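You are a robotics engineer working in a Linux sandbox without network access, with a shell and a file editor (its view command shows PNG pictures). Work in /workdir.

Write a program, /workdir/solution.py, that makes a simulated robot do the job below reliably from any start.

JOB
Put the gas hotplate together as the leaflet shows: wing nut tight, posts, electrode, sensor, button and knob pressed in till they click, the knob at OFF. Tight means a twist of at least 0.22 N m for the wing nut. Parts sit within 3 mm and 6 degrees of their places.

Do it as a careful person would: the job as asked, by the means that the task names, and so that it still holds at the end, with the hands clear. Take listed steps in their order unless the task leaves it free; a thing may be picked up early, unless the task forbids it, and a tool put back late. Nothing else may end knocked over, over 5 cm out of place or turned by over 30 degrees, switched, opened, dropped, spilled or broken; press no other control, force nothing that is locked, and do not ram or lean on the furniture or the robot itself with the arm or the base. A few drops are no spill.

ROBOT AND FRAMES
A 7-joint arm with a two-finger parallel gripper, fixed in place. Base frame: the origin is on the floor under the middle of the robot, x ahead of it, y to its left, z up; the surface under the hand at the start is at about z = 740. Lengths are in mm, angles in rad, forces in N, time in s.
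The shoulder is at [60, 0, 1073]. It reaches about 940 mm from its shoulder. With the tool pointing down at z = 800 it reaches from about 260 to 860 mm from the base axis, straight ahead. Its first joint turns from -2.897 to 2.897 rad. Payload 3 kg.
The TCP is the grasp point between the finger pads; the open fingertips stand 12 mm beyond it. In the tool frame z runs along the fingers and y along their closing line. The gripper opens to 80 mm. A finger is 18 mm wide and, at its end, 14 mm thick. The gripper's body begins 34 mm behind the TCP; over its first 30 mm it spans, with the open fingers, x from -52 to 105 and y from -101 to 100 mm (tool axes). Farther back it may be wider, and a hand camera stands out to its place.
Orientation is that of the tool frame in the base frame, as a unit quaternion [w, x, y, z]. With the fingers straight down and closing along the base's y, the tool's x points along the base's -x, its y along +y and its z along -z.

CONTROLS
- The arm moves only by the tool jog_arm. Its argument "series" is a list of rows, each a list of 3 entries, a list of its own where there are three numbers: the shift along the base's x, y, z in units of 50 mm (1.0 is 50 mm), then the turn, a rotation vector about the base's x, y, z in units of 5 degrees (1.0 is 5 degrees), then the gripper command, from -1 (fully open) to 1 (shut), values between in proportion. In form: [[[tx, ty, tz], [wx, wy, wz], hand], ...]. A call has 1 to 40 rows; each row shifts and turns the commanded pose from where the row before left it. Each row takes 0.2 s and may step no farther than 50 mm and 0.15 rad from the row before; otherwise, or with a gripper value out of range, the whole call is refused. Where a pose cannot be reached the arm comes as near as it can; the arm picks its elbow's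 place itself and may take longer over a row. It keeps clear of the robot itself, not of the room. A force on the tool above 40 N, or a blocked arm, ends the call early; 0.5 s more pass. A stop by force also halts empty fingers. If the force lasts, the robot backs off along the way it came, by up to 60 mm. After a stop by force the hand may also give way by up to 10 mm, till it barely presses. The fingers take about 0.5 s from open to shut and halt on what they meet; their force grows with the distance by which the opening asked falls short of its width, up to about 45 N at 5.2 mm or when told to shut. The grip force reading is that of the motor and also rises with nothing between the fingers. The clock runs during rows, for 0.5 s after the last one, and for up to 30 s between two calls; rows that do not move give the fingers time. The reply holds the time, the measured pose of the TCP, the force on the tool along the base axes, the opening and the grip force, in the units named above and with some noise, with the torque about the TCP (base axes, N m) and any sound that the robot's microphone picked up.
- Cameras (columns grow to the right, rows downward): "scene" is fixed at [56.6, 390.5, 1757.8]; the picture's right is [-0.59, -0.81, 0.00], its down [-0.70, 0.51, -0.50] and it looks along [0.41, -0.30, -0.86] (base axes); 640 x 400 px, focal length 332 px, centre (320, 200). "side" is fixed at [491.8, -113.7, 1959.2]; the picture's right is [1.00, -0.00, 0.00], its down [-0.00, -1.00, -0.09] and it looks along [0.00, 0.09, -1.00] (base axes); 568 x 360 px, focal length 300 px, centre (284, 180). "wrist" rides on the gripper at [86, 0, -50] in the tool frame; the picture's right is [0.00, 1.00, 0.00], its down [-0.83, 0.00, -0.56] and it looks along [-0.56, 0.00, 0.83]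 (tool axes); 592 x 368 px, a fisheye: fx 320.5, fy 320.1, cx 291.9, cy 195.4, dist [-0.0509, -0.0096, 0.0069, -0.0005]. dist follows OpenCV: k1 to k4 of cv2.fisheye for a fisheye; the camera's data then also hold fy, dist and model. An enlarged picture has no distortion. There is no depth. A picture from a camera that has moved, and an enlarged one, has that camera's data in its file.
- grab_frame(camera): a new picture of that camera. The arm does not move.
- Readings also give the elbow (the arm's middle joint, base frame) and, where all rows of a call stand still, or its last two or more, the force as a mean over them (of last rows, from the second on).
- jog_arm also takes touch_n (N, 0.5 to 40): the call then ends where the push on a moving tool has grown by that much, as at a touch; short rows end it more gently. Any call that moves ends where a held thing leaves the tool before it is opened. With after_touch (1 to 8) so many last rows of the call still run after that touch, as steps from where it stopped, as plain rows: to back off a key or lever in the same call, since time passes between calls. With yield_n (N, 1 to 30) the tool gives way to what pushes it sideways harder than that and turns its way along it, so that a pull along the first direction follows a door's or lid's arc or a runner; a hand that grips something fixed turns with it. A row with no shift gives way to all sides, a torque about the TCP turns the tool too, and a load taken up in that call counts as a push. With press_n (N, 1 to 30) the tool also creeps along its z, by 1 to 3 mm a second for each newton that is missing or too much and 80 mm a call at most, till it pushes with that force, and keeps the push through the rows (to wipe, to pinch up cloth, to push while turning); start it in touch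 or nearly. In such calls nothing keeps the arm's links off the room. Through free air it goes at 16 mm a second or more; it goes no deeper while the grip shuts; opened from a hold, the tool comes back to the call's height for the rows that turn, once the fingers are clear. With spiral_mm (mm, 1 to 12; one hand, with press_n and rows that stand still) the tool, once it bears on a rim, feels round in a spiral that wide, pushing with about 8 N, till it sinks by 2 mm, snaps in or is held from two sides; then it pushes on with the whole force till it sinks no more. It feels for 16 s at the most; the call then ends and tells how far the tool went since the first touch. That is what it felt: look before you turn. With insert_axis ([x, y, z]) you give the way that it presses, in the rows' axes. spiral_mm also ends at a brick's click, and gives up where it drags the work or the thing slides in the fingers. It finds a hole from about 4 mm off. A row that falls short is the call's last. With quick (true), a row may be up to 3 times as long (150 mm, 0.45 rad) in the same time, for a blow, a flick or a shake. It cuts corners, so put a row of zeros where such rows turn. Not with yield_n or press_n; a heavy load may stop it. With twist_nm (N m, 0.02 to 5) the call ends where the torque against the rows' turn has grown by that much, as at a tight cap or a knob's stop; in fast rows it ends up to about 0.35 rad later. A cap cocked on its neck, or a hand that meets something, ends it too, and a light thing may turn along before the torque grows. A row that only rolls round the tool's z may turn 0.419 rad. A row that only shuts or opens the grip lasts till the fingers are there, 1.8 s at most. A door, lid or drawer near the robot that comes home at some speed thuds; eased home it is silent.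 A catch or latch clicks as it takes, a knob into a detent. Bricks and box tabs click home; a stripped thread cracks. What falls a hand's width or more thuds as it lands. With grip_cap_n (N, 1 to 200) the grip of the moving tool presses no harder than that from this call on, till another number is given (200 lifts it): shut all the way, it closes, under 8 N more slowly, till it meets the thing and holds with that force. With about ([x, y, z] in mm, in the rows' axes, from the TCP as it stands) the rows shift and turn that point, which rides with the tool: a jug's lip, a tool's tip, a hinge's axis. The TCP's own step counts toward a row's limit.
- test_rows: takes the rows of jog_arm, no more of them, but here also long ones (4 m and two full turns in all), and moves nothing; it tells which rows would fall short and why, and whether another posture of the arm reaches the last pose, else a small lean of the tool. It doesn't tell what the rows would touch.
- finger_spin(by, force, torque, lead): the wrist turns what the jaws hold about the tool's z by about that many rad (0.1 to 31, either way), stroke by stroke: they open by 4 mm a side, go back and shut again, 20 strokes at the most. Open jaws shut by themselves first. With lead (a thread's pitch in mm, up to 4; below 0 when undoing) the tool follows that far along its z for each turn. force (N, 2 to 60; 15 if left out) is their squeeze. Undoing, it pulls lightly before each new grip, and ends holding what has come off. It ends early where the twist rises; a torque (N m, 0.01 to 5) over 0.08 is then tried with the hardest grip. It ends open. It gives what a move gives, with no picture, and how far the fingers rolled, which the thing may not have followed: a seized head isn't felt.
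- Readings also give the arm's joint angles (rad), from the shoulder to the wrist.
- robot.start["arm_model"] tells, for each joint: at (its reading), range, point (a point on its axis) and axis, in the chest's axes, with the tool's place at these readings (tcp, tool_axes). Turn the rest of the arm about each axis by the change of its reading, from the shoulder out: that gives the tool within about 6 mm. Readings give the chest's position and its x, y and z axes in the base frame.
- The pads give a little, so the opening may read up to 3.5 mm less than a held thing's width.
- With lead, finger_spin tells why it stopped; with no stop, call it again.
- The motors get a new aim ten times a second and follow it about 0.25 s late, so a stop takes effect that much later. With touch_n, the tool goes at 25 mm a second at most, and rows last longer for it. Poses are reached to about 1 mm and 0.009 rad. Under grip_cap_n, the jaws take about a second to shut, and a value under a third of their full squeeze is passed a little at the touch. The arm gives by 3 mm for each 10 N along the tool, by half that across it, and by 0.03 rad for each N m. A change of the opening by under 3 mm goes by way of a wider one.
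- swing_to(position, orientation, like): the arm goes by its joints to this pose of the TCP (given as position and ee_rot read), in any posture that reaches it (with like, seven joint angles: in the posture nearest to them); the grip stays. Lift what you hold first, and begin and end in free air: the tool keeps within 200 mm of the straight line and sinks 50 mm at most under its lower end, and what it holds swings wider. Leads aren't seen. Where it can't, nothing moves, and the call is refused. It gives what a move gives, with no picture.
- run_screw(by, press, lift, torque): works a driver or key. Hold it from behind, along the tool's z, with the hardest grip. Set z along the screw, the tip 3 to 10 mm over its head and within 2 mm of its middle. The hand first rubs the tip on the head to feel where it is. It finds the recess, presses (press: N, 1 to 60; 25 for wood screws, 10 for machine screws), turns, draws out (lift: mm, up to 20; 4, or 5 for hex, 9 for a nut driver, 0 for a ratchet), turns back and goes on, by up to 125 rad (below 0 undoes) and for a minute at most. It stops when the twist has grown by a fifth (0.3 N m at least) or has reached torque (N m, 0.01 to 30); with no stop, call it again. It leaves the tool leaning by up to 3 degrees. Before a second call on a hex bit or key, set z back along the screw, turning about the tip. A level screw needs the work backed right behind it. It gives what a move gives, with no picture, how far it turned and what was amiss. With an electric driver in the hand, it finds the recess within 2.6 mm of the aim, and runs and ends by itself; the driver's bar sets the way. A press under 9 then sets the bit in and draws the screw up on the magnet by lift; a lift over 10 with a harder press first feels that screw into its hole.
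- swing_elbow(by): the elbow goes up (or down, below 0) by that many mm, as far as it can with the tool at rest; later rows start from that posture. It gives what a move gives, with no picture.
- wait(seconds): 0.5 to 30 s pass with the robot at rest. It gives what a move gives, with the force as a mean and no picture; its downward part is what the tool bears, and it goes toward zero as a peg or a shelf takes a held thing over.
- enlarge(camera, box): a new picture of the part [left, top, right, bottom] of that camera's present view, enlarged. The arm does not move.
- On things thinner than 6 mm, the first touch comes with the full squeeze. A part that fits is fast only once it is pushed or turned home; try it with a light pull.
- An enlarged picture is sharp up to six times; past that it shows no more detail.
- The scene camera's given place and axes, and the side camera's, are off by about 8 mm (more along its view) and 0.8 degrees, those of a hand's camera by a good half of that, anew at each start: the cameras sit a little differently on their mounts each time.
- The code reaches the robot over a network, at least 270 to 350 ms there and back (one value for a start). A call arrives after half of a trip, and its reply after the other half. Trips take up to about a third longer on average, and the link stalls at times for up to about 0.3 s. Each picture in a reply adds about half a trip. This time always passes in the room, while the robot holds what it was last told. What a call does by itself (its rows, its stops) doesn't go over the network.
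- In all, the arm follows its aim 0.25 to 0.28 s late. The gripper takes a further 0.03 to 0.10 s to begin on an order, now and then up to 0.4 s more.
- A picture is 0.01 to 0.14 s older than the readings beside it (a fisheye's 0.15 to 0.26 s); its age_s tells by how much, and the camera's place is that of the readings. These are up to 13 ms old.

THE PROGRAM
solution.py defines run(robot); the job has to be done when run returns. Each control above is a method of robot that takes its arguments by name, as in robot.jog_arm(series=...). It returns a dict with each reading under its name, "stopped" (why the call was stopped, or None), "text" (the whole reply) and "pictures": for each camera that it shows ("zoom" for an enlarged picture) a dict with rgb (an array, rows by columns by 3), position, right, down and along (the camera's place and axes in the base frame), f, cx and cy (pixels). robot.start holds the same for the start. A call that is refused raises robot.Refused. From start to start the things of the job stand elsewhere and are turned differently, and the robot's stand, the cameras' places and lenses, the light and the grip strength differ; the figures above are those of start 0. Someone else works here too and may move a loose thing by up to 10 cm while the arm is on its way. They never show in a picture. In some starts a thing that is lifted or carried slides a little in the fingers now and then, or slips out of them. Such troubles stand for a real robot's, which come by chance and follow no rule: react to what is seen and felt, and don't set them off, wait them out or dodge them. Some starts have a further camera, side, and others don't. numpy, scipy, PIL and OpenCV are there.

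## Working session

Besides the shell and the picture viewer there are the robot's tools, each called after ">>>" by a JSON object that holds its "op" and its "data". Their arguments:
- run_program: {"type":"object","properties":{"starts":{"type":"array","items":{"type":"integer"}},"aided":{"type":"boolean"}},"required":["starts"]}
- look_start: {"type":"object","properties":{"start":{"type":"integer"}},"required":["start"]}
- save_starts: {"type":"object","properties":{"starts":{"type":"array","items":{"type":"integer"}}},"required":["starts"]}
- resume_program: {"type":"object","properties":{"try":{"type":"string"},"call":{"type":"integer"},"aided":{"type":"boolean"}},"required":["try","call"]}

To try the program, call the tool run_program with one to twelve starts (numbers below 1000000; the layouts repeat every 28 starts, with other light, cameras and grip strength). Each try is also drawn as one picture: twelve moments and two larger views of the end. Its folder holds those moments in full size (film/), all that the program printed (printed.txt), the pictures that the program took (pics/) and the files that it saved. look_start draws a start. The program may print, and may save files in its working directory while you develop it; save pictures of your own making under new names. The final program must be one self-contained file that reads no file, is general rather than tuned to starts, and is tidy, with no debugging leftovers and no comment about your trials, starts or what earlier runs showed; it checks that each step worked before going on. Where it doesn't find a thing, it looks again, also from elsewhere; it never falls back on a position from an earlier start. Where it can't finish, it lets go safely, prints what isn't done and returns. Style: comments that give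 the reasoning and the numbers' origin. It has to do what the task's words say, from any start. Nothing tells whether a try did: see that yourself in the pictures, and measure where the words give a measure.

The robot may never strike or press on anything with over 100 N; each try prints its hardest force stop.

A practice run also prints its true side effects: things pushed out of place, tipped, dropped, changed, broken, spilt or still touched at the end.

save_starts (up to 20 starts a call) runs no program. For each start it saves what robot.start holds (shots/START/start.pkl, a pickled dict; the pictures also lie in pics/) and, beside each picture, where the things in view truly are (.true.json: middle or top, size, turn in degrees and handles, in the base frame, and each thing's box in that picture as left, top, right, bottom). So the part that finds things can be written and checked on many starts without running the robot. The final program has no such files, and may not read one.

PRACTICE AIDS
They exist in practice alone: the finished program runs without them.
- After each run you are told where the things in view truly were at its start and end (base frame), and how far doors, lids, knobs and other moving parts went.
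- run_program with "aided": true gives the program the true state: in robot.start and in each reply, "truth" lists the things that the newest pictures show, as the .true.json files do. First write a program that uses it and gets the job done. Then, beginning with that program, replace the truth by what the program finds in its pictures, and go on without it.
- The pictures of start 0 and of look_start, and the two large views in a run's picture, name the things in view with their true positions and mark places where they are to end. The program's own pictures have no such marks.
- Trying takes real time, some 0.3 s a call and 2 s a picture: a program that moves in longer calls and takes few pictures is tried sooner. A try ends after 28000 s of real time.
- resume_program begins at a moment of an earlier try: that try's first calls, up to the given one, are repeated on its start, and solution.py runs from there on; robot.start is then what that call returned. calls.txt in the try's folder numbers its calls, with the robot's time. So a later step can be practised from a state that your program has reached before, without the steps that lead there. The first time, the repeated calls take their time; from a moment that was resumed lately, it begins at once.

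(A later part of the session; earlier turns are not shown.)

```bash
cd /workdir; cat dev/src/40_vision.py dev/src/50_drum.py
```

```text
# ---------------------------------------------------------------- pictures and outline fitting

class View:
    """One wrist picture, with the camera's pose corrected for how it sits on its mount."""

    def __init__(self, picture, mount, hand):
        # Beyond about twice the camera's own scale, an enlargement only makes edges softer.
        scale = min(1, np.ceil(640 / picture["f"] * 16) / 16)
        self.lens = {key: value * scale if key in ("f", "cx", "cy") else value for key, value in picture.items()}
        self.rgb = cv2.resize(np.asarray(picture["rgb"]), None, fx=scale, fy=scale, interpolation=cv2.INTER_AREA)
        # The square root evens out contrast between dark and bright parts.
        self.tone = cv2.GaussianBlur(16 * np.sqrt(self.rgb.astype(np.float32) + 8), (0, 0), 0.7)
        logs = np.log(cv2.GaussianBlur(self.rgb.astype(np.float32), (0, 0), 0.9) + 4)
        # Coolness, brightness and redness; ratios of colours are the same in light and in shadow.
        self.hues = logs @ np.float32([[-1, 0, 1], [0, 1, 0], [1, -1, 0]]).T
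        u, _, vt = np.linalg.svd(np.array([picture["right"], picture["down"], picture["along"]]).T)
        self.nominal = move(*picture["position"])
        self.nominal[:3, :3] = u @ vt
        self.pose = self.nominal @ mount
        self.tool = hand.pose
        self.open = np.zeros(self.rgb.shape[:2], np.uint8)
        self.open[3:-3, 3:-3] = 1
        for finger in np.split(finger_points(hand.width - 2) * [1.15, 1.03, 1], 2):
            self.hide(carry(hand.pose, finger))

    def hide(self, points):
        """Marks what these points enclose in the picture as not to be trusted."""
        hull = cv2.convexHull(np.rint(np.clip(self.project(points), -3000, 3000)).astype(np.int32))
        cv2.fillConvexPoly(self.open, hull, 0)

    def project(self, points):
        x, y, z = np.moveaxis((points - self.pose[:3, 3]) @ self.pose[:3, :3], -1, 0)
        lens = self.lens
        if "dist" in lens:
            radius = np.hypot(x, y) + 1e-9
            angle = np.minimum(np.arctan2(radius, z), 1.5)
            scale = angle * np.polyval([*lens["dist"][::-1], 1], angle ** 2) / radius
        else:
            scale = 1 / np.maximum(z, 1e-3)
        return np.stack([lens["cx"] - 0.5 + lens["f"] * scale * x,
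                         lens["cy"] - 0.5 + lens.get("fy", lens["f"]) * scale * y], -1)

    def sample(self, image, pixels):
        flat = np.clip(pixels, -9, 2000).astype(np.float32).reshape(-1, pixels.shape[-2], 2)
        found = cv2.remap(image, flat, None, cv2.INTER_LINEAR, borderMode=cv2.BORDER_REPLICATE)
        return found.reshape(pixels.shape[:-1] + image.shape[2:])

    def colours(self, points):
        """Coolness, brightness and redness at these points, and which of them are in view."""
        pixels = self.project(points)
        return self.sample(self.hues, pixels), self.sample(self.open, pixels) > 0

    def edges(self, points, tangents, reach, tint):
        """Edges across an outline: its pixels and normals, and each edge's offset and weight.

        With a tint (weights for the hues), only edges with more of that on their left count.
        """
        pixels = self.project(points)
        along = unit(self.project(points + 0.3 * tangents) - pixels)
        normals = along[:, ::-1] * [-1, 1]
        steps = np.arange(-reach - 1, reach + 1.01, 0.5)
        across = pixels[:, None] + steps[:, None] * normals[:, None]
        image = self.tone if tint is None else self.hues
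        profile = sum(self.sample(image, across + k * along[:, None]) for k in (-1.2, 0, 1.2)) / 3
        fall = profile[:, :-2] - profile[:, 2:]
        slope = length(fall) if tint is None else np.maximum(300 * fall @ tint, 0)
        before, here, after = slope[:, :-2], slope[:, 1:-1], slope[:, 2:]
        peak = (here > before) & (here >= after)
        offsets = steps[2:-2] + peak * 0.25 * (before - after) / np.minimum(before - 2 * here + after, -1e-6)
        # Slopes under 12 levels a pixel are mostly grain of the wood or of the picture.
        weights = peak * here ** 2 / (here ** 2 + 12 ** 2) * np.sqrt(here / 30)
        seen = self.sample(self.open, pixels) > 0
        return pixels[seen], normals[seen], offsets[seen], weights[seen], seen


# Tints: what sets a thing off from the wooden table.
STEEL, DARK, GREY, WARM, BRASS, RED, BRIGHT = np.float32(
    [(1, 0.3, 0), (1, -0.3, 0), (1, 0, 0), (-1, 0, 0), (-0.7, 0.1, -0.6), (0, 0, 0.7), (0, 0.7, 0)])


def circle(x, y, z, radius, count=24, first=0.0, last=360.0):
    """An outline: rows of a point and its tangent."""
    angles = np.radians(first + (np.arange(count) + 0.5) / count * (last - first))
    cos, sin, zero = np.cos(angles), np.sin(angles), 0 * angles
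    return np.stack([x + radius * cos, y + radius * sin, z + zero, -sin, cos, zero], 1)


def segment(start, end, count=8):
    start, end = np.asarray(start, float), np.asarray(end, float)
    share = (np.arange(count)[:, None] + 0.5) / count
    return np.hstack([start + share * (end - start), np.tile(unit(end - start), (count, 1))])


def polygon(corners, count=8):
    return np.vstack([segment(a, b, count) for a, b in zip(corners, np.roll(corners, -1, 0))])


def rectangle(x0, x1, y0, y1, z, count=8):
    return polygon([(x0, y0, z), (x1, y0, z), (x1, y1, z), (x0, y1, z)], count)


def silhouette(eye, radius, low, high, foot=True):
    """An upright cylinder as seen from the eye, anticlockwise: its two flanks and its ends."""
    bearing, distance = np.degrees(np.arctan2(eye[1], eye[0])), np.hypot(eye[0], eye[1])
    half = np.degrees(np.arccos(min(radius / distance, 1)))
    near, far = (bearing - half, bearing + half), (bearing + half, bearing + 360 - half)
    parts = [circle(0, 0, high, radius, 12, *(far if eye[2] > high else near[::-1]))]
    if distance > 1.5 * radius and distance > 0.1 * eye[2]:
        left, right = (polar(radius, side) for side in near)
        parts += [segment((*right, low), (*right, high)), segment((*left, high), (*left, low))]
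        if foot:
            parts.append(circle(0, 0, low, radius, 8, *(near if eye[2] > low else far[::-1])))
    return np.vstack(parts)


def placed(pose, outline):
    return np.hstack([carry(pose, outline[:, :3]), outline[:, 3:] @ pose[:3, :3].T])


def behind_box(eye, points, low, high):
    """Which points does a box hide from the eye?"""
    with np.errstate(divide="ignore", invalid="ignore"):
        hits = (np.array([low, high])[:, None] - points) / (eye - points)
    return np.maximum(hits.min(0).max(1), 0) < np.minimum(hits.max(0).min(1), 1)


FLAT = (30, 30, 0.01, 0.01, 0.01, 20)  # how far a thing lying on a known level may differ from the guess
FINE = (6, 4, 2.5, 1.5, 1, 0.7)


def fit(views, outline, pose, slack=FLAT, sigmas=FINE, tint=None, mount=None):
    """Moves a pose until its outline lies on edges in all views.

    outline(eye) gives the edges that can be seen from there, in the thing's own frame.
    Each point is drawn to the edges within about sigma pixels, with sigma shrinking.
    Returns the pose and the share of the outline that found an edge; with a mount
    given, that is adjusted as well and returned third.
    """
    spread = np.r_[slack, (8, 8, 8, 1, 1, 1)][:6 if mount is None else 12]
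    total, support = np.zeros(len(spread)), 0.0
    for sigma in sigmas:
        rows = []
        for view in views:
            points, tangents = np.hsplit(placed(pose, outline(carry(inverse(pose), view.pose[:3, 3]))), 2)
            pixels, normals, offsets, weights, seen = view.edges(points, tangents, np.ceil(2.5 * sigma + 1), tint)
            points = points[seen]
            pull = np.stack([((view.project(points + 0.1 * axis) - pixels) * normals).sum(1) * 10
                             for axis in (X, Y, Z)], 1)
            frames = [(pose, 1)] + ([] if mount is None else [(view.pose, -1)])
            jac = [sign * part @ frame[:3, :3] for frame, sign in frames
                   for part in (pull, np.radians(np.cross(points - frame[:3, 3], pull)))]
            rows.append((np.hstack(jac), offsets, weights))
        jac, offsets, weights = (np.concatenate(part) for part in zip(*rows))
        if len(jac) < 8:
            support = 0.0
            break
        change = np.zeros(len(spread))
        for _ in range(6):
            near = weights * np.exp(-0.5 * ((offsets - (jac @ change)[:, None]) / sigma) ** 2)
            mass = near.sum(1)
            target, trust = (near * offsets).sum(1) / (mass + 1e-9), mass / (mass + 0.15)
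            normal = (jac.T * trust) @ jac / sigma ** 2 + np.diag(spread ** -2.0)
            change = np.linalg.solve(normal, (jac.T * trust) @ target / sigma ** 2 - total / spread ** 2)
        total, support, pose = total + change, trust.mean(), pose @ twist(change)
        if mount is not None:
            mount = mount @ twist(change[6:])
            for view in views:
                view.pose = view.nominal @ mount
    return (pose, support) if mount is None else (pose, support, mount)


def spot(view, shape, tint, yaws, centre, reach, cell=2.0, least=0.33):
    """Poses near centre where a level outline lies on edges of its tint, the best first.

    The picture is redrawn as if seen from straight above, at the outline's height, and the
    outline is laid on it everywhere, at each of the yaws.
    """
    steps = np.arange(-reach, reach + cell, cell)
    x, y = np.meshgrid(centre[0] + steps, centre[1] + steps)
    hues, seen = view.colours(np.stack([x, y, np.full(x.shape, TABLE + shape[0, 2])], -1))
    shade = cv2.GaussianBlur(hues @ tint, (0, 0), 0.9)
    slopes = np.array([cv2.Sobel(shade, -1, 1, 0), cv2.Sobel(shade, -1, 0, 1)]) / 8
    slopes *= ndimage.binary_erosion(seen, iterations=2) / np.hypot(np.hypot(*slopes), 0.03)
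    scores = []
    for yaw in yaws:
        rows = placed(turn(Z, yaw), shape)
        index = np.rint(rows[:, :2] / cell).astype(int)
        half = np.abs(index).max(0)
        score = 0
        for slope, inward in zip(slopes, (-rows[:, 4], rows[:, 3])):
            kernel = np.zeros(2 * half[::-1] + 1, np.float32)
            np.add.at(kernel, tuple((index + half).T[::-1]), inward / len(rows))
            score = score + cv2.filter2D(slope, -1, kernel, borderType=cv2.BORDER_CONSTANT)
        scores.append(score)
    best, which = np.max(scores, 0), np.argmax(scores, 0)
    peaks = np.nonzero((best >= ndimage.maximum_filter(best, int(24 / cell))) & (best > least))
    found = [(best[k], upright(x[k], y[k], TABLE, yaws[which[k]])) for k in zip(*peaks)]
    return sorted(found, key=lambda f: -f[0])


# The wrist camera in the tool frame, from the task's figures.
CAMERA = move(86, 0, -50) @ turn(Y, -34.15) @ turn(Z, 90)


class Eye:
    """Takes wrist pictures from chosen sides."""

    def __init__(self, hand):
        self.hand = hand
        self.mount = np.eye(4)

    def picture(self, target=None, radius=None):
        """The whole picture, or an enlarged one that holds a ball of that radius round the target."""
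        robot = self.hand.robot
        if target is None:
            return View(robot.grab_frame(camera="wrist")["pictures"]["wrist"], self.mount, self.hand)
        lens = robot.start["pictures"]["wrist"]
        x, y, z = carry(inverse(self.hand.pose @ CAMERA @ self.mount), target)
        scale = lens["f"] * np.arctan2(np.hypot(x, y), z) / (np.hypot(x, y) + 1e-9)
        height, width = lens["rgb"].shape[:2]
        half = int(np.clip(lens["f"] * np.arctan2(radius, length(np.array([x, y, z]))), 50, height // 2 - 1))
        u = int(np.clip(lens["cx"] + scale * x, half, width - half))
        v = int(np.clip(lens["cy"] + scale * y, half, height - half))
        reply = robot.enlarge(camera="wrist", box=[u - half, v - half, u + half, v + half])
        return View(reply["pictures"]["zoom"], self.mount, self.hand)

    def aim(self, world, target, distance, sides, yaws=range(0, 360, 20), blind=False):
        """Points the camera at the target from the first of these sides that is easy and has a free view.

        A side is a bearing and a tilt off the vertical. Returns the one taken.
        """
        best = None
        for rank, (bearing, tilt) in enumerate(sides):
            frame = move(*target) @ turn((*polar(1, bearing + 90), 0), tilt)
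            if not (blind or world.clears(carry(frame, np.outer(np.arange(30, distance, 4), Z)), 4, 0)):
                continue
            back = move(*(-CAMERA[:3, 3] - distance * CAMERA[:3, 2]))
            poses = np.array([frame @ pointing_down(yaw, 34.15) @ back for yaw in yaws])
            q, cost = self.hand.kin.postures(poses)
            cost += 0.5 * length(q - self.hand.q) + rank
            for k in np.argsort(cost):
                if cost[k] < (best[0] if best else np.inf) and self.hand.path_is_free(world, q[k], q[k]):
                    best = cost[k], poses[k], q[k], (bearing, tilt)
            if best and best[0] < rank + 2.5:
                break
        if not best:
            raise Trouble("the camera cannot be brought there")
        self.hand.travel(world, best[1], best[2])
        return best[3]


# ---------------------------------------------------------------- the drum
# Sizes of all parts were measured in close-ups. The drum's frame stands on the table under
# its stud, with x pointing away from the control box; heights count from the table.

WHITE_SOCKET, COPPER_SOCKET = polar(72, 180), polar(72, -60)
POST_SOCKETS = [polar(118, bearing) for bearing in (0, -120, 120)]
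ARM_BEARINGS = (30, -30, 90, -90, 150, -150)
SPARK_STEM, VALVE_SHAFT = (-172.5, -34.0), (-172.5, 25.0)
RIM = circle(0, 0, 77, 133.5, 72)
PANEL = rectangle(-211.5, -142.2, -61.5, 61.5, 59.2, 12)


def drum_outline(eye):
    """Rim, control panel and the mouths of those sockets that the wall does not hide."""
    parts = [circle(*WHITE_SOCKET, 40.4, 9, 16), circle(*WHITE_SOCKET, 39.9, 3.5, 10),
             circle(*COPPER_SOCKET, 40.4, 9, 16), circle(*COPPER_SOCKET, 39.9, 2.5, 10)]
    for socket in POST_SOCKETS:
        parts += [circle(*socket, 34, 11, 16), circle(*socket, 33.5, 4.1, 10)]
    inside = np.vstack(parts + [PANEL])
    at_rim = inside[:, :3] + (eye - inside[:, :3]) * (77 - inside[:, 2:3]) / (eye[2] - inside[:, 2:3])
    visible = (length(at_rim[:, :2]) < 133) == (length(inside[:, :2]) < 133)
    return np.vstack([inside[visible], RIM[::2]])


def spot_drum(view):
    """The drum in a wide picture: a rim-sized ring with a white panel beside it; or None."""
    panel = shell((-203, -53, 59), (-150, 53, 59), 12)
    found = []
    for _, guess in spot(view, circle(0, 0, 77, 133.5, 200), GREY, [0], (600, 0), 800, 2.5, 0.15)[:6]:
        poses = np.array([guess @ turn(Z, yaw) for yaw in range(0, 360, 2)])
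        hues, seen = view.colours(carry(poses, panel))
        whiteness = ndimage.gaussian_filter1d((hues @ [1, 1, 0] * seen).mean(1), 1.5, mode="wrap")
        found.append(fit([view], drum_outline, poses[whiteness.argmax()], sigmas=(3, 2, 1.5, 1, 0.7)))
    pose, support = max(found, key=lambda f: f[1], default=(None, 0))
    return pose if support > 0.4 else None


def column(radius, low, high, inner=0.0):
    """Points on an upright cylinder, or on a tube."""
    points = shell((-radius, -radius, low), (radius, radius, high), 1.4)
    points[:, :2] *= np.minimum(1, radius / (length(points[:, :2]) + 1e-9))[:, None]
    return points[length(points[:, :2]) >= inner]


# Wall, floor, stud, control box, gas nipple, saddles, sockets and stems.
DRUM_SOLID = np.vstack(
    [column(136, 78, 78, 132), column(133, 23, 23), column(5, 88, 88),
     shell((-212, -62, 60), (-130, 62, 60), 1.4), shell((-172, -86, 45), (-158, -60, 45), 1.4)]
    + [carry(turn(Z, bearing), shell((94, -13, 66), (108, 13, 66), 1.4)) for bearing in ARM_BEARINGS]
    + [column(10, 42, 42) + (*socket, 0) for socket in (WHITE_SOCKET, COPPER_SOCKET)]
    + [column(11, 36, 36) + (*socket, 0) for socket in POST_SOCKETS]
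    + [column(5, 73, 73) + (*stem, 0) for stem in (SPARK_STEM, VALVE_SHAFT)])
# The rim and the panel's edges, which shine like steel bars.
DRUM_EDGES = [np.vstack([circle(0, 0, 77, radius, 2, first, first + 20)[:, :3] for radius in (131, 137)])
              for first in range(0, 360, 10)] + [shell((-214, -64, 59), (-138, 64, 61), 200)]
DRUM_HULLS = (np.vstack([circle(0, 0, z, 137, 40)[:, :3] for z in (10, 79)]),
              shell((-214, -64, 15), (-130, 64, 61), 200), shell((-174, -90, 28), (-156, -60, 47), 200))
```

```bash
cd /workdir; cat dev/src/60_parts.py dev/src/65_fallen.py
```

```text
# ---------------------------------------------------------------- the parts
# A part's frame lies on the table under its middle, as the part stands at the start.

class Kind:
    """What a part that stands upright looks like, and the room that it takes."""

    def __init__(self, name, solid, shape, tint, marks, outline=None, details=None, guess_turns=(0,), faint=False):
        self.name = name
        self.solid = solid  # points on its surface
        self.shape = shape  # a level outline to search for
        self.tint = tint
        self.marks = marks  # tint, points with more of it, points with less, least contrast, turns to try
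        self.outline = outline or (lambda eye: shape)
        self.details = details  # an outline and its tint, which fix the turn exactly
        self.guess_turns = guess_turns
        self.faint = faint  # its outline melts into its shadow, so the details have to place it as well
        self.radius = length(solid[:, :2]).max()
        self.middle = np.array([0, 0, shape[0, 2]])

    def guesses(self, view, centre, reach, heading):
        cell = 2.0 if self.radius < 60 else 4.0
        return spot(view, self.shape, self.tint, heading + np.array(self.guess_turns), centre, reach, cell)

    def refine(self, views, guess, slack=FLAT):
        """The pose near a guess, and a score that is over 0.3 or so if this part is there."""
        pose, support = fit(views, self.outline, guess, slack, tint=self.tint)
        tint, more, less, least, turns = self.marks
        poses = np.array([pose @ turn(Z, yaw) for yaw in turns])
        contrasts = mean_shade(views, carry(poses, more), tint) - mean_shade(views, carry(poses, less), tint)
        contrasts = np.nan_to_num(contrasts)
        pose = poses[contrasts.argmax()]
        if self.details:
            slack = (2, 2, 0.01, 0.01, 0.01, 10) if self.faint else (0.3, 0.3, 0.01, 0.01, 0.01, 5)
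            pose, sharp = fit(views, lambda eye: self.details[0], pose, slack,
                              FINE[2 if self.radius > 100 or self.faint else 3:], self.details[1])
            support = (support + sharp) / 2 if self.faint else support
        return pose, support * np.clip(contrasts.max() / least, 0, 1) ** 2


def mean_shade(views, points, tint):
    """The mean tint of each set of points over all views that show them (nan: none does)."""
    shown = [view.colours(points) for view in views]
    count = sum(seen.sum(-1) for _, seen in shown)
    return sum((hues @ tint * seen).sum(-1) for hues, seen in shown) / np.where(count > 0, count, np.nan)


def ring(radius, z, count=12):
    return circle(0, 0, z, radius, count)[:, :3]


def around(outline, count):
    return np.vstack([placed(turn(Z, 360 / count * k), outline) for k in range(count)])


def block_silhouette(half_length, half_width, height):
    """A block on the table: the foot of each side that faces the eye, the top of the others."""
    def outline(eye):
        top, foot = (rectangle(-half_length, half_length, -half_width, half_width, z, 14) for z in (height, 0))
        facing = np.cross(top[:, 3:], eye - top[:, :3])[:, 2] < 0
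        return np.where(facing[:, None], foot, top)
    return outline


def knob_outline(eye):
    """The skirt's edge and the top's, each where it stands out beyond the other."""
    discs = (17.9, 2), (15.1, 21)
    parts = []
    for (radius, z), (other_radius, other_z) in zip(discs, discs[::-1]):
        rim = circle(0, 0, z, radius, 30)
        there = rim[:, :3] + (eye - rim[:, :3]) * (other_z - z) / (eye[2] - z)
        parts.append(rim[length(there[:, :2]) > other_radius + 0.5])
    return np.vstack(parts)


HUB_HOLES = around(circle(21, 0, 27.5, 5, 8), 6)
HUB = Kind("hub", column(29.5, 0, 28), circle(0, 0, 27.5, 29, 40), GREY,
           (-BRIGHT, around(circle(21, 0, 27.5, 2, 4), 6)[:, :3], ring(21, 27.5, 6), 0.25, range(0, 60, 3)),
           details=(np.vstack([HUB_HOLES, polygon([(*polar(11.5, 30 + 60 * k), 27.5) for k in range(6)], 4)]), None))
COVER = Kind("cover", column(29, 0, 11), circle(0, 0, 10.3, 28.6, 40), GREY,
             (DARK, ring(18, 11), ring(42, 0), 0.25, [0]), details=(circle(0, 0, 10.6, 5.3, 12), None))
NUT_OUTLINE = around(np.vstack([circle(0, 0, 8, 9, 8, 30, 150), segment((11, -2, 15), (18, -2, 15), 4),
                                segment((18, 2, 15), (11, 2, 15), 4)]), 2)
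NUT = Kind("wing nut", np.vstack([column(9, 0, 10), shell((-20, -2, 5), (20, 2, 19), 1.4)]),
           circle(0, 0, 8, 9.5, 24), BRASS,
           (BRASS, around(segment((12, 0, 15), (18, 0, 15), 4), 2)[:, :3], ring(17, 5), 0.2, range(0, 180, 3)),
           details=(np.vstack([NUT_OUTLINE, circle(0, 0, 10, 4.2, 12)]), None))
BUTTON = Kind("button", column(9, 0, 16), circle(0, 0, 10, 10, 24), RED,
              (RED, ring(4, 16), ring(22, 0), 0.35, [0]), lambda eye: silhouette(eye, 9, 0, 15.5))
KNOB = Kind("knob", np.vstack([column(18, 0, 5), column(15, 0, 22)]), circle(0, 0, 18, 16, 30), DARK,
            (BRIGHT, segment((4, 0, 22), (12, 0, 22), 5)[:, :3], ring(8, 22), 0.4, range(0, 360, 2)),
            knob_outline, (rectangle(1.5, 13.5, -1.2, 1.2, 22.2, 6), BRIGHT), faint=True)
# Pegs stand 12 or 14 mm deep in their rack, whose top is 22 mm above the table.
POST = Kind("post", column(8, 10, 86), circle(0, 0, 85, 6, 20), GREY,
            (GREY, ring(2.5, 86, 6), ring(20, 22), 0.2, [0]), lambda eye: silhouette(eye, 7.6, 60, 83, False),
            (circle(0, 0, 86, 5, 16), None))
ELECTRODE = Kind("electrode", np.vstack([column(6.3, 8, 54), column(1.5, 54, 63)]),
                 circle(0, 0, 45, 6.5, 20), STEEL, (STEEL, ring(3.5, 48, 6), ring(20, 22), 0.4, [0]),
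                 lambda eye: silhouette(eye, 6.3, 22, 51))
SENSOR = Kind("sensor", np.vstack([column(5.7, 8, 50), column(2, 50, 64)]),
              circle(0, 0, 40, 6, 20), RED, (RED, ring(4, 40, 6), ring(20, 22), 0.15, [0]),
              lambda eye: silhouette(eye, 5.7, 22, 45))
PEGS = (POST, ELECTRODE, SENSOR)
RACK_PLACES = ((SENSOR, -90), (ELECTRODE, -45), (POST, 0), (POST, 45), (POST, 90))
RACK = Kind("rack", shell((-116, -25, 21), (116, 25, 22), 1.4), rectangle(-116, 116, -26, 26, 17, 30), WARM,
            (GREY, np.array([(-45, 0, 45), (0, 0, 85), (45, 0, 85), (90, 0, 85)]),
             np.array([(-90, 0, 38), (-110, 0, 22), (-70, 0, 22)]), 0.35, (0, 180)),
            block_silhouette(115, 25, 22), guess_turns=range(0, 180, 4))
RAILS = [((-133, y - 5, 21), (133, y + 5, 22)) for y in (-40.4, 18)]
TRAY = Kind("tray", np.vstack([shell(*box, 1.4) for box in RAILS + [((-137, -60, 7), (137, 60, 8))]]),
            rectangle(-137, 137, -60, 60, 7, 30), WARM,
            (BRIGHT, np.vstack([shell((-120, y, 22), (120, y, 22), 10) for y in (-40.4, 18)]),
             np.vstack([shell((-120, y, 8), (120, y, 8), 10) for y in (-50, -30, 8, 28)]), 0.08, (0, 180)),
            block_silhouette(136.5, 59.5, 8), guess_turns=range(0, 180, 4))
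PLATE_TOP, PLATE_SEAT = 14.0, 92.0  # its thickness, and how far it is raised when on the posts
HANDLES = around(rectangle(151.5, 207.5, -12.4, 12.4, 20, 6), 2)
PLATE = Kind("plate", np.vstack([column(140.5, 13, PLATE_TOP)] + [
                 shell((x - 34, -12, 23), (x + 34, 12, 24), 1.4) for x in (-174, 174)]),
             circle(0, 0, 10, 140.2, 120), DARK,
             (WARM, around(rectangle(158, 202, -10, 10, 22), 2)[:, :3],
              around(rectangle(158, 214, -19, 19, 10), 2)[:, :3], 0.1, range(180)),
             details=(HANDLES, WARM))
# The leaflet leans back from its foot: an A3 sheet, 0.56 mm back for each mm up.
SHEET = np.array([(0, 214, 0), (0, -214, 0), (146, -214, 260), (146, 214, 260)], float)
LEAFLET = Kind("leaflet", shell((0, -216, 0), (298, 216, 0), 1.4) @ [[0.49, 0, 0.87], [0, 1, 0], [0, 0, 1]],
               np.vstack([segment((30, 214, 2), (0, 214, 2), 20), segment((0, 214, 2), (0, -214, 2), 80),
                          segment((0, -214, 2), (30, -214, 2), 20)]), GREY,
               (BRIGHT, shell((5, -200, 9), (5, 200, 9), 20), shell((-20, -200, 0), (-20, 200, 0), 20), 0.3, [0]),
               lambda eye: polygon(SHEET * [0.6, 1, 0.6], 24)[np.r_[:48, 72:96]], guess_turns=range(-40, 41, 2))


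class Arm:
    """A burner arm. Its frame is at the bar's middle: x runs away from the spigot, z to the ports."""
    name = "burner arm"
    HALF = np.array([49.0, 7.0, 6.0])
    SPIGOT = move(-42.5, 0, -6) @ turn(X, 180)
    spigot = carry(SPIGOT, column(4, 0, 11))
    solid = np.vstack([shell(-HALF, HALF, 1.4), spigot])
    radius, middle = 50.0, np.zeros(3)
    PORTS = np.vstack([circle(x, y, 5.7, 0.95, 4) for x in np.linspace(-26, 42, 12) for y in (-2.25, 2.25)])
    PITCH = 68 / 11

    @staticmethod
    def uppermost(pose):
        """The roll about x (0, 90, 180 or 270) that takes z to the face that looks up."""
        return round(np.degrees(np.arctan2(-pose[2, 1], pose[2, 2])) / 90) % 4 * 90

    @staticmethod
    def half_height(roll):
        return 7.0 if roll % 180 else 6.0

    def levelled(self, pose):
        """The pose rolled till its uppermost face is level across, as level fingers will hold it."""
        top = pose @ turn(X, self.uppermost(pose))
        return pose @ turn(X, -np.degrees(np.arctan2(top[2, 1], top[2, 2])))

    def fit_face(self, views, pose, slack, sigmas=(8, 6, 4, 2.5, 1.5, 1, 0.7)):
        """The sides mirror the table, so only the top stands out; its sheen ends 2.3 mm down the edges."""
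        roll = self.uppermost(pose)
        high = self.half_height(roll)
        face = placed(turn(X, roll), rectangle(-48.5, 48.5, high - 12.9, 12.9 - high, high - 2.3, 12))
        return fit(views, lambda eye: face, pose, slack, sigmas, STEEL)

    def fit_ports(self, views, pose):
        return fit(views, lambda eye: self.PORTS, pose, (2, 2, 3, 5, 3, 2), (3, 2, 1.5, 1, 0.7, 0.7), -BRIGHT)

    @staticmethod
    def end_ports(views, pose):
        """How dark the first or last pair of ports is, whichever is fainter: not at all if the pose is a pitch off."""
        return min(np.nan_to_num(mean_shade(views, carry(pose, [(x, 0, 5.7)]), BRIGHT)
                                 - mean_shade(views, carry(pose, [(x, -2.25, 5.7), (x, 2.25, 5.7)]), BRIGHT))
                   for x in (-26, 42))

    def lies_at(self, views, pose):
        """Do an arm's ports show just there?"""
        found, support = self.fit_ports(views, pose)
        shift, spin = difference(found, pose)
        return support > 0.4 and length(shift) < 2.5 and length(spin) < 5

    def guesses(self, view, centre, reach, heading):
        """An arm's top may be 12 to 34 mm above the table: the guesses slide along the line of sight."""
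        shape = rectangle(-48, 48, -6, 6, 18, 40)[np.r_[:40, 40:80:2, 80:120, 120:160:2]]
        found = []
        for score, pose in spot(view, shape, STEEL, heading + np.arange(0, 180, 5), centre, reach):
            top = carry(pose, (0, 0, 18))
            sight = (view.pose[:3, 3] - top) / (view.pose[2, 3] - top[2])
            found += [(score, upright(*(top + sight * (z - 18) - 4 * Z), yaw_of(pose))) for z in (12, 29)]
        return found

    def refine(self, views, guess):
        """Fits the top face, then tells by the ports or the spigot which way round the arm lies."""
        pose, support = self.fit_face(views, guess, (9, 9, 9, 0.01, 12, 12))
        if support > 0.2:  # the flanks and the ports match anywhere along the bar, its ends at one place only
            slid = [self.fit_face(views, pose @ move(x), (9, 9, 9, 0.01, 12, 12), FINE) for x in range(-35, 36, 10)]
            pose, support = max((pose, support), *slid, key=lambda f: f[1])
        roll = self.uppermost(pose)
        top = self.levelled(pose) @ turn(X, roll) @ move(z=self.half_height(roll))
        inside, outside = (carry(top, [(x, side * y, -2) for x in range(-40, 41, 10) for side in (-1, 1)])
                           for y in (3, 14))
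        contrast = mean_shade(views, inside, STEEL) - mean_shade(views, outside, STEEL)
        support *= np.clip(np.nan_to_num(contrast) / 0.07, 0, 1) * max(view.colours(inside)[1].mean() for view in views)
        ends = [top, top @ turn(Z, 180)]
        pose, ports = max((self.fit_ports(views, end @ move(z=-6)) for end in ends), key=lambda f: f[1])
        if ports > 0.45:
            slip = max((0, -self.PITCH, self.PITCH), key=lambda x: self.end_ports(views, pose @ move(x)) - abs(x) / 100)
            return self.levelled(pose @ move(slip)), support
        ways = [end @ move(z=-self.half_height(roll)) @ turn(X, -roll) for end in ends for roll in (90, 180, 270)]
        ways += [way @ move(-9) for way in ways[1::3]]  # a spigot on top may have passed for the bar's end
        pose = max(ways, key=lambda way: self.brass(views, way))
        pose = self.fit_face(views, pose, (3, 1, 1, 0.01, 1, 1), (3, 2, 1, 0.7))[0]
        # A rail of the tray has much the same outline, but neither ports nor brass.
        return pose, support * np.clip(0.4 + self.brass(views, pose) / 0.15, 0.4, 1)

    def brass(self, views, pose):
        """How clearly brass shows where the spigot should."""
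        spots = carry(self.SPIGOT, np.vstack([ring(1.5, z, 3) for z in (3, 6, 9)]))
        signs = []
        for view in views:
            shown = spots[~behind_box(carry(inverse(pose), view.pose[:3, 3]), spots, -self.HALF, self.HALF)]
            if len(shown):
                here, beside = (mean_shade([view], carry(pose, shown + shift), BRASS) for shift in (0, 14 * X))
                signs.append(np.nan_to_num(here - beside))
        return np.mean(signs or [0])

    def stood(self, views, foot):
        """The pose of an arm that stands on either end on the plate, over this pose on the table."""
        ways = [way @ move(z=PLATE_TOP + 49) @ turn(Y, end) for way in any_way_round(foot, 90) for end in (90, -90)]
        return max(ways, key=lambda way: self.brass(views, way))


ARM = Arm()
# Of an arm that stands on the plate only the upper end shows, since its sides mirror the plate.
END_FACE = rectangle(-6.2, 6.2, -7, 7, PLATE_TOP + 94.5, 6)
ARM_END = Kind("standing arm", END_FACE[:, :3], END_FACE, BRIGHT,
               (BRIGHT, ring(3, PLATE_TOP + 97), ring(13, PLATE_TOP + 97), 0.4, [0]), guess_turns=range(0, 180, 15))


# ---------------------------------------------------------------- parts that have fallen

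def lathe(*profile):
    """A round piece, from pairs of a radius and a height."""
    return np.array([ring(radius, z, 20) for radius, z in profile])


def slab(x0, x1, half_width, z0, z1):
    return np.array([[(x, y, z) for y in (-half_width, half_width) for z in (z0, z1)] for x in (x0, x1)], float)


def contour(pieces, eye):
    """The outline that convex pieces show together, as seen from the eye."""
    ahead = unit(pieces[0].mean(0) - eye)
    right = unit(np.cross(ahead, (0.3, 0.5, 0.81)))

    def flat(points):
        return np.float32(1000 * (points - eye) @ np.c_[right, np.cross(right, ahead)] / ((points - eye) @ ahead)[:, None])

    hulls = [piece[cv2.convexHull(flat(piece), returnPoints=False)[:, 0]] for piece in pieces]
    rows = []
    for hull in hulls:
        sides = np.roll(hull, -1, 0) - hull
        spans = length(flat(hull + sides) - flat(hull))
        ends = np.cumsum(spans)
        along = np.arange(2, ends[-1], 2500 / length(hull[0] - eye))  # a point every 2.5 mm
        k = np.searchsorted(ends, along)
        points = hull[k] + (1 - (ends[k] - along) / spans[k])[:, None] * sides[k]
        others = [flat(other) for other in hulls if other is not hull]
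        outside = [all(cv2.pointPolygonTest(other, pixel, True) < -1.5 for other in others)
                   for pixel in flat(points).tolist()]
        rows.append(np.hstack([points, unit(sides[k])])[outside])
    return np.vstack(rows)


class Body:
    """A part as a few convex pieces, for finding it in any attitude and on any ground."""

    def __init__(self, pieces, core, thickness, tints, rests, width, holds=(16,), spin=0, bore=False):
        self.core = np.array(core, float)  # points deep inside, which show its colour from every side
        self.middle = self.core.mean(0)
        self.pieces = [piece.reshape(-1, 3) for piece in pieces]
        ribs = [np.linspace(piece[0], piece[-1], 7)[1:-1, ::len(piece[0]) // 4] for piece in pieces]
        self.skin = np.vstack([piece[::1 + len(piece) // 30] for piece in self.pieces]
                              + [rib.reshape(-1, 3) for rib in ribs])
        self.thickness = thickness
        self.tints = tints  # further ones are for dark ground, where it stands out in other ways than on wood
        self.rests = rests  # the tilts at which it lies on level ground
        self.width, self.holds = width, holds  # the width read when it is held across its axis, and where along that
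        self.spin = spin  # how it is turned about its axis when it lies
        self.bore = bore  # its ends are alike, but for a hole in the underside

    def likeness(self, views, centre, tint):
        """A function that rates sets of points by how much a thing of this size and tint stands out there."""
        maps = []
        for view in views:
            size = self.thickness * view.lens["f"] / length(centre - view.pose[:3, 3])
            shown = np.float32(view.open)
            inner, outer = (cv2.GaussianBlur(view.hues @ tint * shown, (0, 0), share * size)
                            / (cv2.GaussianBlur(shown, (0, 0), share * size) + 1e-3) for share in (0.4, 1.6))
            maps.append(np.tanh((inner - outer) * shown / 0.25))

        def rate(points):
            batches = np.array_split(points, len(points) // 30000 + 1)
            values = np.array([np.concatenate([view.sample(image, view.project(batch)) for batch in batches])
                               for view, image in zip(views, maps)])
            return (values.mean(0) + values.min(0)).mean(1) / 2
        return rate

    def dropped(self, ground, states):
        """Poses for rows of x, y, yaw and tilt, each let down till it touches the ground."""
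        poses = np.tile(np.eye(4), (len(states), 1, 1))
        angles = np.c_[states[:, 2:], np.full(len(states), self.spin)]
        poses[:, :3, :3] = Rotation.from_euler("ZYZ", angles, True).as_matrix()
        poses[:, :2, 3] = states[:, :2] - (poses[:, :3, :3] @ self.middle)[:, :2]
        skin = carry(poses, self.skin)
        poses[:, 2, 3] = (ground.under(skin) - skin[..., 2]).max(1)
        return poses

    def likely_states(self, rate, ground, places):
        """Random states at the likeliest places, improved step by step; the best few that differ.

        Each way of resting is searched by itself, and so are all other tilts: colour alone hardly tells them apart.
        """
        def score(states):
            return rate(carry(self.dropped(ground, states), self.core))

        places = places[np.argsort((places[:, 2] < ground.under(places)) - rate(places[:, None]))[:3000], :2]
        count, likely = 6 * len(places), []
        for rest in (*self.rests, None):
            tilts = np.random.uniform(0, 90, count) if rest is None else np.full(count, rest)
            states = np.c_[np.repeat(places, 6, 0), np.random.rand(count) * 360, tilts]
            states = states[np.argsort(-score(states))[:200]]
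            for spread in np.geomspace(1, 0.15, 20):
                noise = np.random.normal(0, spread, (7, *states.shape)) * (5, 5, 15, 10 * (rest is None))
                noise[0] = 0
                scores = score((states + noise).reshape(-1, 4)).reshape(7, -1)
                states = states + noise[scores.argmax(0), np.arange(len(states))]
            states = states[np.argsort(-scores.max(0))]
            axes, picks = self.dropped(ground, states)[:, :3, 2], []
            for k, state in enumerate(states):
                if all(length(state[:2] - states[j, :2]) > 12 or axes[k] @ axes[j] < 0.8 for j in picks):
                    picks.append(k)
            likely += list(states[picks[:5]])
            if rest in (90, None) and self.thickness < 20:  # the core does not tell the ends apart
                likely += list(states[picks[:4]] * (1, 1, 1, -1) + (0, 0, 180, 180))
            if rest in (90, 95) and np.ptp(self.core, axis=0).max() < 2 * self.thickness:  # nor a stubby part's heading
                likely += [states[0] + (0, 0, yaw, 0) for yaw in range(30, 360, 30)]
        return np.array(likely)

    def settle(self, views, guess, slack, tint):
        """Fits the outline from a guess. Any long edge matches one flank, so the worse flank counts most."""
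        frame = move(*carry(guess, self.middle))
        pieces = [carry(inverse(frame) @ guess, piece) for piece in self.pieces]
        sigmas = np.geomspace(5 + self.thickness / 8, 0.7, 6 + int(self.thickness / 25))
        fitted, support = fit(views, partial(contour, pieces), frame, slack, sigmas, tint)
        along = guess[:3, :3] @ (self.core[-1] - self.core[0])

        def flank(side, eye):
            rows = contour(pieces, eye)
            return rows[side * rows[:, 3:] @ along > 0]

        worse = min(fit(views, partial(flank, side), fitted, [0.01] * 6, [1], tint)[1] for side in (1, -1))
        return fitted @ inverse(frame) @ guess, (support + 2 * worse) / 3

    def right_way_up(self, views, pose):
        """The pose or its reverse: whichever has the underside where a dark hole shows."""
        def darkness(pose):
            facing = [view for view in views if unit(carry(inverse(pose), view.pose[:3, 3]))[2] < -0.1]
            if not facing:
                return 0.15  # a hole gives 0.3 or more, a closed end next to nothing
            return mean_shade(facing, carry(pose, ring(7, 0)), BRIGHT) - mean_shade(facing, carry(pose, ring(2, 0)), BRIGHT)

        return max(pose, pose @ move(*2 * self.middle) @ turn(X, 180), key=darkness)

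    def find(self, views, ground, dark, centre, reach, seats):
        """Scores and poses near centre, the best first; it may also have dropped into one of the seats.

        dark holds the middles of the drum and the plate, where the further tints are tried as well.
        """
        places = np.random.uniform((*centre[:2] - reach, TABLE + 4), (*centre[:2] + reach, TABLE + 110), (200000, 3))
        found = []
        on_dark = places[length(places[:, None, :2] - dark).min(1) < 125]
        for tint, zone in zip(self.tints, (places, on_dark, on_dark)):
            if len(zone) < 3000:
                break
            rate = self.likeness(views, centre, tint)
            states = self.likely_states(rate, ground, zone)
            guesses = [(pose, 1.0, (6, 6, 0.2, 0.3, 0.3, 15)) if tilt in self.rests
                       else (pose, 0.8, (6, 6, 3, 6, 6, 15))
                       for pose, tilt in zip(self.dropped(ground, states), states[:, 3])]
            guesses += [(move(z=up) @ seat, 1.15, (2, 2, 3, 3, 3, 15)) for seat in seats for up in (1, 7)
                        if length((carry(seat, self.middle) - centre)[:2]) < reach]
            for guess, prior, slack in guesses:
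                pose, support = self.settle(views, guess, slack, tint)
                pose = self.right_way_up(views, pose) if self.bore else pose
                found.append((prior * support * np.clip(rate(carry(pose, self.core)[None])[0] / 0.3, 0, 1), pose))
        return sorted(found, key=lambda f: -f[0])


BODIES = {
    POST: Body([lathe((4, 10), (4, 22)), lathe((7.8, 22), (7.8, 79), (5, 86))],
               np.linspace(26 * Z, 82 * Z, 10), 7.8, (STEEL, 2 * BRIGHT), (90,), 15.6, (65, 50)),
    ELECTRODE: Body([lathe((3, 8), (3, 22)), lathe((6.3, 22), (6.3, 51), (3.5, 54)), lathe((1.2, 54), (1.2, 63))],
                    np.linspace(25 * Z, 51 * Z, 8), 6.3, [GREY / 2 + BRIGHT], (90,), 12.0, (48, 40)),
    SENSOR: Body([lathe((2.3, 8), (2.3, 22)), lathe((5.7, 22), (5.7, 44), (3, 47))],
                 np.linspace(24 * Z, 44 * Z, 8), 5.7, [RED], (90,), 10.8, (43, 37)),
    BUTTON: Body([lathe((9, 0), (9, 15.5))], ring(4, 7.75, 6), 9, [RED], (0, 90, 180), 18.0, bore=True),
    KNOB: Body([lathe((18, 0), (18, 6)), lathe((16, 6), (16, 19), (15, 21.5))], ring(9, 10, 8), 17, (DARK, GREY),
               (0, 95, 180), 35.8),
    NUT: Body([lathe((9, 0), (9, 10)), slab(8, 19.5, 2, 4, 18), slab(-19.5, -8, 2, 4, 18)],
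              [(side * x, y * side, z) for side in (1, -1) for x, y, z in ((16, 0, 13), (12, 0, 9), (6, 0, 5), (0, 6, 5))],
              5, [BRASS], (0, 90, 129), 38.0, spin=90),
    HUB: Body([lathe((29.3, 0), (29.3, 27.5))], ring(17, 14, 10), 25, (DARK, GREY), (0, 90), 58.3),
    COVER: Body([lathe((28.8, 0), (28.8, 10.5))], ring(17, 6, 10), 25, (DARK, GREY), (0,), 57.3),
    ARM: Body([slab(-48.5, 48.5, 6.5, -5.5, 5.5)], np.linspace(-44 * X, 44 * X, 12), 7,
              (STEEL, 2 * BRIGHT, 2 * WARM), (0, 90), 12.4),  # a steep one mirrors the brown room
    PLATE: Body([lathe((133, 0), (140, 6), (140, 14)), slab(140, 207, 12, 6, 24), slab(-207, -140, 12, 6, 24)],
                ring(105, 14, 16), 100, [DARK], (0,), 22.0)}
```

```bash
cd /workdir; cat dev/dbg.py; cat dev/f.sh dev/g.sh; ls runs/046_start23; head -c 1500 runs/046_start23/calls.txt
```

```text
# ---- dev instrumentation
import time as _time, traceback as _tb, pickle as _pk
np.set_printoptions(precision=1,suppress=True,linewidth=220)
_S=dict(calls=0,t=0,truth=[],aided=False,views=[])
_T0=_time.time()
class _Over(BaseException): pass
def _wrap(cls,name,after=None,before=None):
    old=getattr(cls,name)
    def new(self,*a,**k):
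        if before: before(self,*a,**k)
        r=old(self,*a,**k)
        if after: after(self,r,*a,**k)
        return r
    setattr(cls,name,new)
def _p(*a): print('   [%d %.0fs]'%(_S['calls'],_S['t']),*a)
class _Robot:
    def __init__(s,r): s._r=r; s.start=r.start; s.Refused=r.Refused; _S['aided']='truth' in r.start
    def __getattr__(s,n):
        f=getattr(s._r,n)
        def g(**k):
            r=f(**k); _S['calls']+=1
            if _S['calls']>_S.get('budget',900) or _time.time()-_T0>_S.get('wall',4500): raise _Over()
            _S['t']=r.get('time_s',_S['t'])
            _S['tq']=r.get('wrist_torque',_S.get('tq'))
            if 'truth' in r: _S['truth']=r['truth']
            for l in r['text'].split('\n'):
                if l.startswith('heard') : _p(l)
            if r['stopped'] and 'touch_n' not in k: _p(n,'STOPPED',r['stopped'])
            if n=='finger_spin' or 'spiral_mm' in k: _p(n,[l for l in r['text'].split('\n') if not l.startswith(('joint','elbow','chest','ee_rot','time'))])
            return r
        return g
_NAMES={'hub':'hub','cover':'cover','wing nut':'wing nut','button':'spark button','knob':'knob','post':'post','electrode':'electrode','sensor':'sensor','burner arm':'burner arm','plate':'crepe'}
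def _true(kind,pose):
    if not _S['aided'] or kind.name not in _NAMES: return ''
    c=carry(pose,(0,0,-5.5) if kind is ARM else (0,0,(kind.solid[:,2].min()*(kind in PEGS)+kind.solid[:,2].max())/2))
    T=[t for t in _S['truth'] if _NAMES[kind.name] in t['name']]
    if not T: return 'no truth'
    t=min(T,key=lambda t:length(np.array(t['centre'])-c))
    return 'true-est %s yaw %s/%.0f tilt %s/%.0f'%(np.array(t['centre'])-c,t['yaw'],yaw_of(pose),t['tilt'],tilt_of(pose))
def _loc(S,p): return carry(inverse(S.drum),p.centre).round()
_wrap(Scene,'calibrate',lambda s,r,v:_p('drum',s.drum[:3,3],'%.2f'%yaw_of(s.drum),'mount',s.eye.mount[:3,3],difference(s.eye.mount,np.eye(4))[1],'table',carry(inverse(s.drum),s.table[:3,3])))
_wrap(Scene,'take_stock',lambda s,r,v:_p('stock',' '.join('%s%s'%(p.kind.name[-4:],_loc(s,p)[:2].astype(int)) for p in s.parts if not p.fitted)))
_wrap(Scene,'locate',lambda s,p,*a,**k:(p.kind is not PLATE or len(s.all(POST))==sum(q.fitted for q in s.all(POST))) and _p('located',p.kind.name,_loc(s,p),('roll %d flat %s'%(ARM.uppermost(p.pose),p.flat)) if p.kind is ARM else '',_true(p.kind,p.pose)))
_wrap(Scene,'search',lambda s,r,k,v,w,c=None,reach=0,**kw:(c is not None and (not r or reach>50)) and _p('search',k.name,reach,len(r)))
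_wrap(Scene,'check_drum',lambda s,r:_p('drum',s.drum[:3,3],'%.2f'%yaw_of(s.drum)))
_wrap(Mover,'lower',lambda s,r,g,f,**k:(k.get('step')!=5 or r>1.5) and _p('lower %.1f N gap %.1f'%(f,r),s.hand.force,'w',s.hand.width))
def _g(s,part,T,w): _p('grasp',part.kind.name,'cost %.1f tilt %.0f open %.0f'%(T.cost,180-tilt_of(T.pose),T.opening),'askew' if T.askew else '')
_wrap(Mover,'grasp',lambda s,r,*a:_p('held w',s.hand.width),_g)
def _f(s,goal,part,*a):
    if _S['aided']:
        s.hand.robot.grab_frame(camera='wrist'); _p('in hand',_true(part.kind,s.hand.pose@inverse(s.grip)),'w',s.hand.width)
_wrap(Mover,'fetch',_f)
_wrap(Assembly,'plan_arm',lambda s,r,a:_p('plan',r[0]))
_run=run
def run(robot):
    t0=_time.process_time()
    try: _run(_Robot(robot))
    except _Over: print('!!! OVER BUDGET')
    except Exception: print(_tb.format_exc()[-1500:])
    import resource; _p('end cpu %.0f mem %d'%(_time.process_time()-t0,resource.getrusage(0).ru_maxrss/1000))
_wrap(Scene,'check_plate',lambda s,r,p:_p('check plate',difference(r,p.pose),_true(PLATE,p.pose)))
_ach=achieve
def achieve(job,name,step):
    _S['budget']=min(_S['calls']+_S.get('per step',480),1600)
    try: ok=_ach(job,name,step)
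    except Exception:
        print(_tb.format_exc()[-900:]); ok=False
        job.mover.held=None; job.hand.release(60); job.hand.rise(60)
    if not ok: print('!!! GAVE UP',name)
    return ok

_wrap(Assembly,'fit_nut',lambda s,r:_p('nut end z %.1f'%s.hand.pose[2,3]))
_wrap(Mover,'feel_for_hole',lambda s,r,*a:_p('spiral gap %.1f'%r))
def _rec(s):
    e=__import__('sys').exc_info()[1]
    if e is not None and not isinstance(e,Trouble): print('!!! '+_tb.format_exc()[-900:])
    if s.held is not None and s.hand.load is None:
        D=inverse(s.scene.drum); _p('DROP',s.held.kind.name,'hand',carry(D,s.hand.pose[:3,3]).round(),'from',carry(D,s.origin[0][:3,3]).round())
        if _S['aided']:
            T=[]
            for c in ('scene','wrist'):
                T+=[(tuple(carry(D,t['centre']).round()),t['tilt']) for t in s.hand.robot.grab_frame(camera=c)['truth'] if _NAMES[s.held.kind.name] in t['name']]
            known=[carry(D,p.centre) for p in s.scene.all(s.held.kind)]
            _p('  now',[(np.array(c),t) for c,t in set(T) if all(length((k-c)[:2])>10 for k in known)])
_wrap(Mover,'recover',None,_rec)
import builtins as _b, collections as _c
_LOG=[]
def print(*a):
    _LOG.append(' '.join(str(x) for x in a)); open('log.txt','a').write(_LOG[-1]+'\n')
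_run2=run
def run(robot):
    open('log.txt','w').close()
    _run2(robot)
    _b.print([l for l in _LOG if l.startswith(('!!!','Not done'))], 'drops',sum('DROP' in l for l in _LOG),'troubles',sum(not l.startswith((' ','!','T')) and not l.endswith('done') for l in _LOG),_LOG[-1])
import zlib as _z
def _hunted(s,r,views,ground,drum,centre,reach,seats):
    kind=[k for k in BODIES if BODIES[k] is s][0]; J=_S['job']; T=[]
    if _S['aided']: T=[t for t in J.hand.robot.grab_frame(camera='wrist')['truth'] if _NAMES[kind.name] in t['name']]; _S['truth']=T
    _S['hunts']=_S.get('hunts',0)+1
    if _S['hunts']<60: open('hunt%02d.pkl'%_S['hunts'],'wb').write(_z.compress(_pk.dumps(dict(kind=kind.name,views=[dict(lens={k:x for k,x in v.lens.items() if k!='rgb'},rgb=v.rgb,pose=v.pose,open=v.open) for v in views],ground=ground.heights,dark=drum,centre=centre,reach=reach,seats=list(seats),truth=T,drum=J.scene.drum)),1))
    _p('find',_S['hunts'],kind.name,reach,len(views),'%.2f'%r[0][0],carry(inverse(J.scene.drum),carry(r[0][1],s.middle)).round(),_true(kind,r[0][1]))
_wrap(Body,'find',_hunted)
_wrap(Assembly,'look_round',None,lambda s:_S.update(job=s))
_wrap(Assembly,'set_upright',None,lambda s,p:_p('set upright',p.kind.name,'tilt %.0f'%tilt_of(p.pose)))
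_wrap(Scene,'still_there',lambda s,r,p:r or _p('doubt',_true(p.kind,p.pose)))
_wrap(Mover,'drag',None,lambda s,p,d:d and _p('drag',p.kind.name,'cost %.1f tilt %.0f'%(d.cost,180-tilt_of(d.pose)),d.shift@s.scene.drum[:3,:3]))
def _pic(s,v,*a,**k): _S['view']=v
_wrap(Eye,'picture',_pic)
def _dumpst(s,r,p):
    v=_S['view']
    if p.kind is ARM or not r: open('still%04d.pkl'%_S['calls'],'wb').write(_z.compress(_pk.dumps(dict(kind=p.kind.name,ok=r,pose=p.pose,views=[dict(lens={k:x for k,x in v.lens.items() if k!='rgb'},rgb=v.rgb,pose=v.pose,open=v.open)])),1))
_wrap(Scene,'still_there',_dumpst)
_wrap(Hand,'rise',lambda s,r,h,**k:h==-1.8 and _p('press',s.force))
_wrap(Scene,'measure',lambda s,r,p:p.kind is PLATE and not s.homes.get('seen') and (s.homes.update(seen=1),_p('plate at',_true(PLATE,p.pose))))
_wrap(Assembly,'fit_knob',lambda s,r:_p('knob yaw off %.1f'%wrapped(yaw_of(KNOB.refine([_S['view']],s.scene.all(KNOB)[0].pose)[0])-yaw_of(s.scene.drum)-180)))
#!/bin/bash
sed -E 's/true-est/d/; s/burner //g; s/located/loc/; s/ +/ /g; s/ [0-9]+s\]/]/; s/\[ /[/g; s/ tilt 0\/0//; s/flat //' $1/log.txt | grep -v "\] drum \[[^m]*$\|plan seat\|plan stand\|finger_spin \['\|jog_arm \['" | cut -c1-${2:-110}
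#!/bin/bash
# troubles only, runs of equal lines folded
dev/f.sh $1 ${2:-100} | grep -v "^ \[[0-9]*\] \(find\|search\|plan\|held\|lower\|in hand\|grasp\|loc\|stock\|doubt\|drum\|INJECT\|heard\|spiral\|jog_arm\|set up\)" | uniq -c | sed -E 's/^ +1 //; s/^ +//'
calls.txt
film
film.png
log.txt
pics
printed.txt
solution.py
still0096.pkl
still0111.pkl
still0134.pkl
1 2.5 s swing_to
2 2.9 s grab_frame
3 5.8 s swing_to
4 6.2 s grab_frame
5 9.4 s swing_to
6 9.8 s grab_frame
7 14.4 s swing_to
8 14.8 s enlarge
9 16.5 s swing_to
10 16.9 s enlarge
11 19.6 s swing_to
12 19.9 s enlarge
13 22.4 s swing_to
14 22.7 s enlarge
15 25.4 s swing_to
16 25.7 s enlarge
17 29.1 s swing_to
18 29.4 s grab_frame
19 32.1 s swing_to
20 32.5 s grab_frame
21 34.6 s swing_to
22 35.0 s grab_frame
23 37.8 s swing_to
24 38.2 s grab_frame
25 40.6 s swing_to
26 40.9 s grab_frame
27 44.2 s swing_to
28 44.6 s grab_frame
29 46.5 s swing_to
30 46.9 s grab_frame
31 50.3 s swing_to
32 50.6 s grab_frame
33 53.2 s swing_to
34 53.5 s grab_frame
35 56.2 s swing_to
36 56.5 s grab_frame
37 75.5 s swing_to
38 77.7 s swing_to
39 78.0 s enlarge
40 81.0 s jog_arm
41 84.1 s swing_to
42 87.0 s swing_to
43 87.3 s enlarge
44 90.6 s jog_arm
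45 92.5 s jog_arm
46 94.5 s jog_arm
47 96.1 s jog_arm
48 98.4 s swing_to
49 100.2 s swing_to
50 101.8 s swing_to
51 104.9 s swing_to
52 105.9 s jog_arm
53 107.8 s jog_arm
54 113.1 s jog_arm
55 114.6 s jog_arm
56 119.1 s jog_arm
57 120.8 s jog_arm
58 122.5 s jog_arm
59 125.4 s swing_to
60 127.7 s swing_to
61 129.2 s swing_to
62 131.2 s swing_to
63 132.8 s jog_arm
64 135.1 s jog_arm
65 136.6 s jog_arm
66 138.4 s jog_arm
67 142.0 s swing_to
68 142.3 s enlarge
69 145.3 s swing_to
70 145.6 s enlarge
71 148.3 s jog_arm
72 152.8 s swing_to
73 153.1 s enlarge
74 156.3 s jog_arm
75 157.7 s jog_arm
76 159.6 s jog_arm
77 160.8 s jog_arm
78 163.0 s swing_to
79 164.9
```

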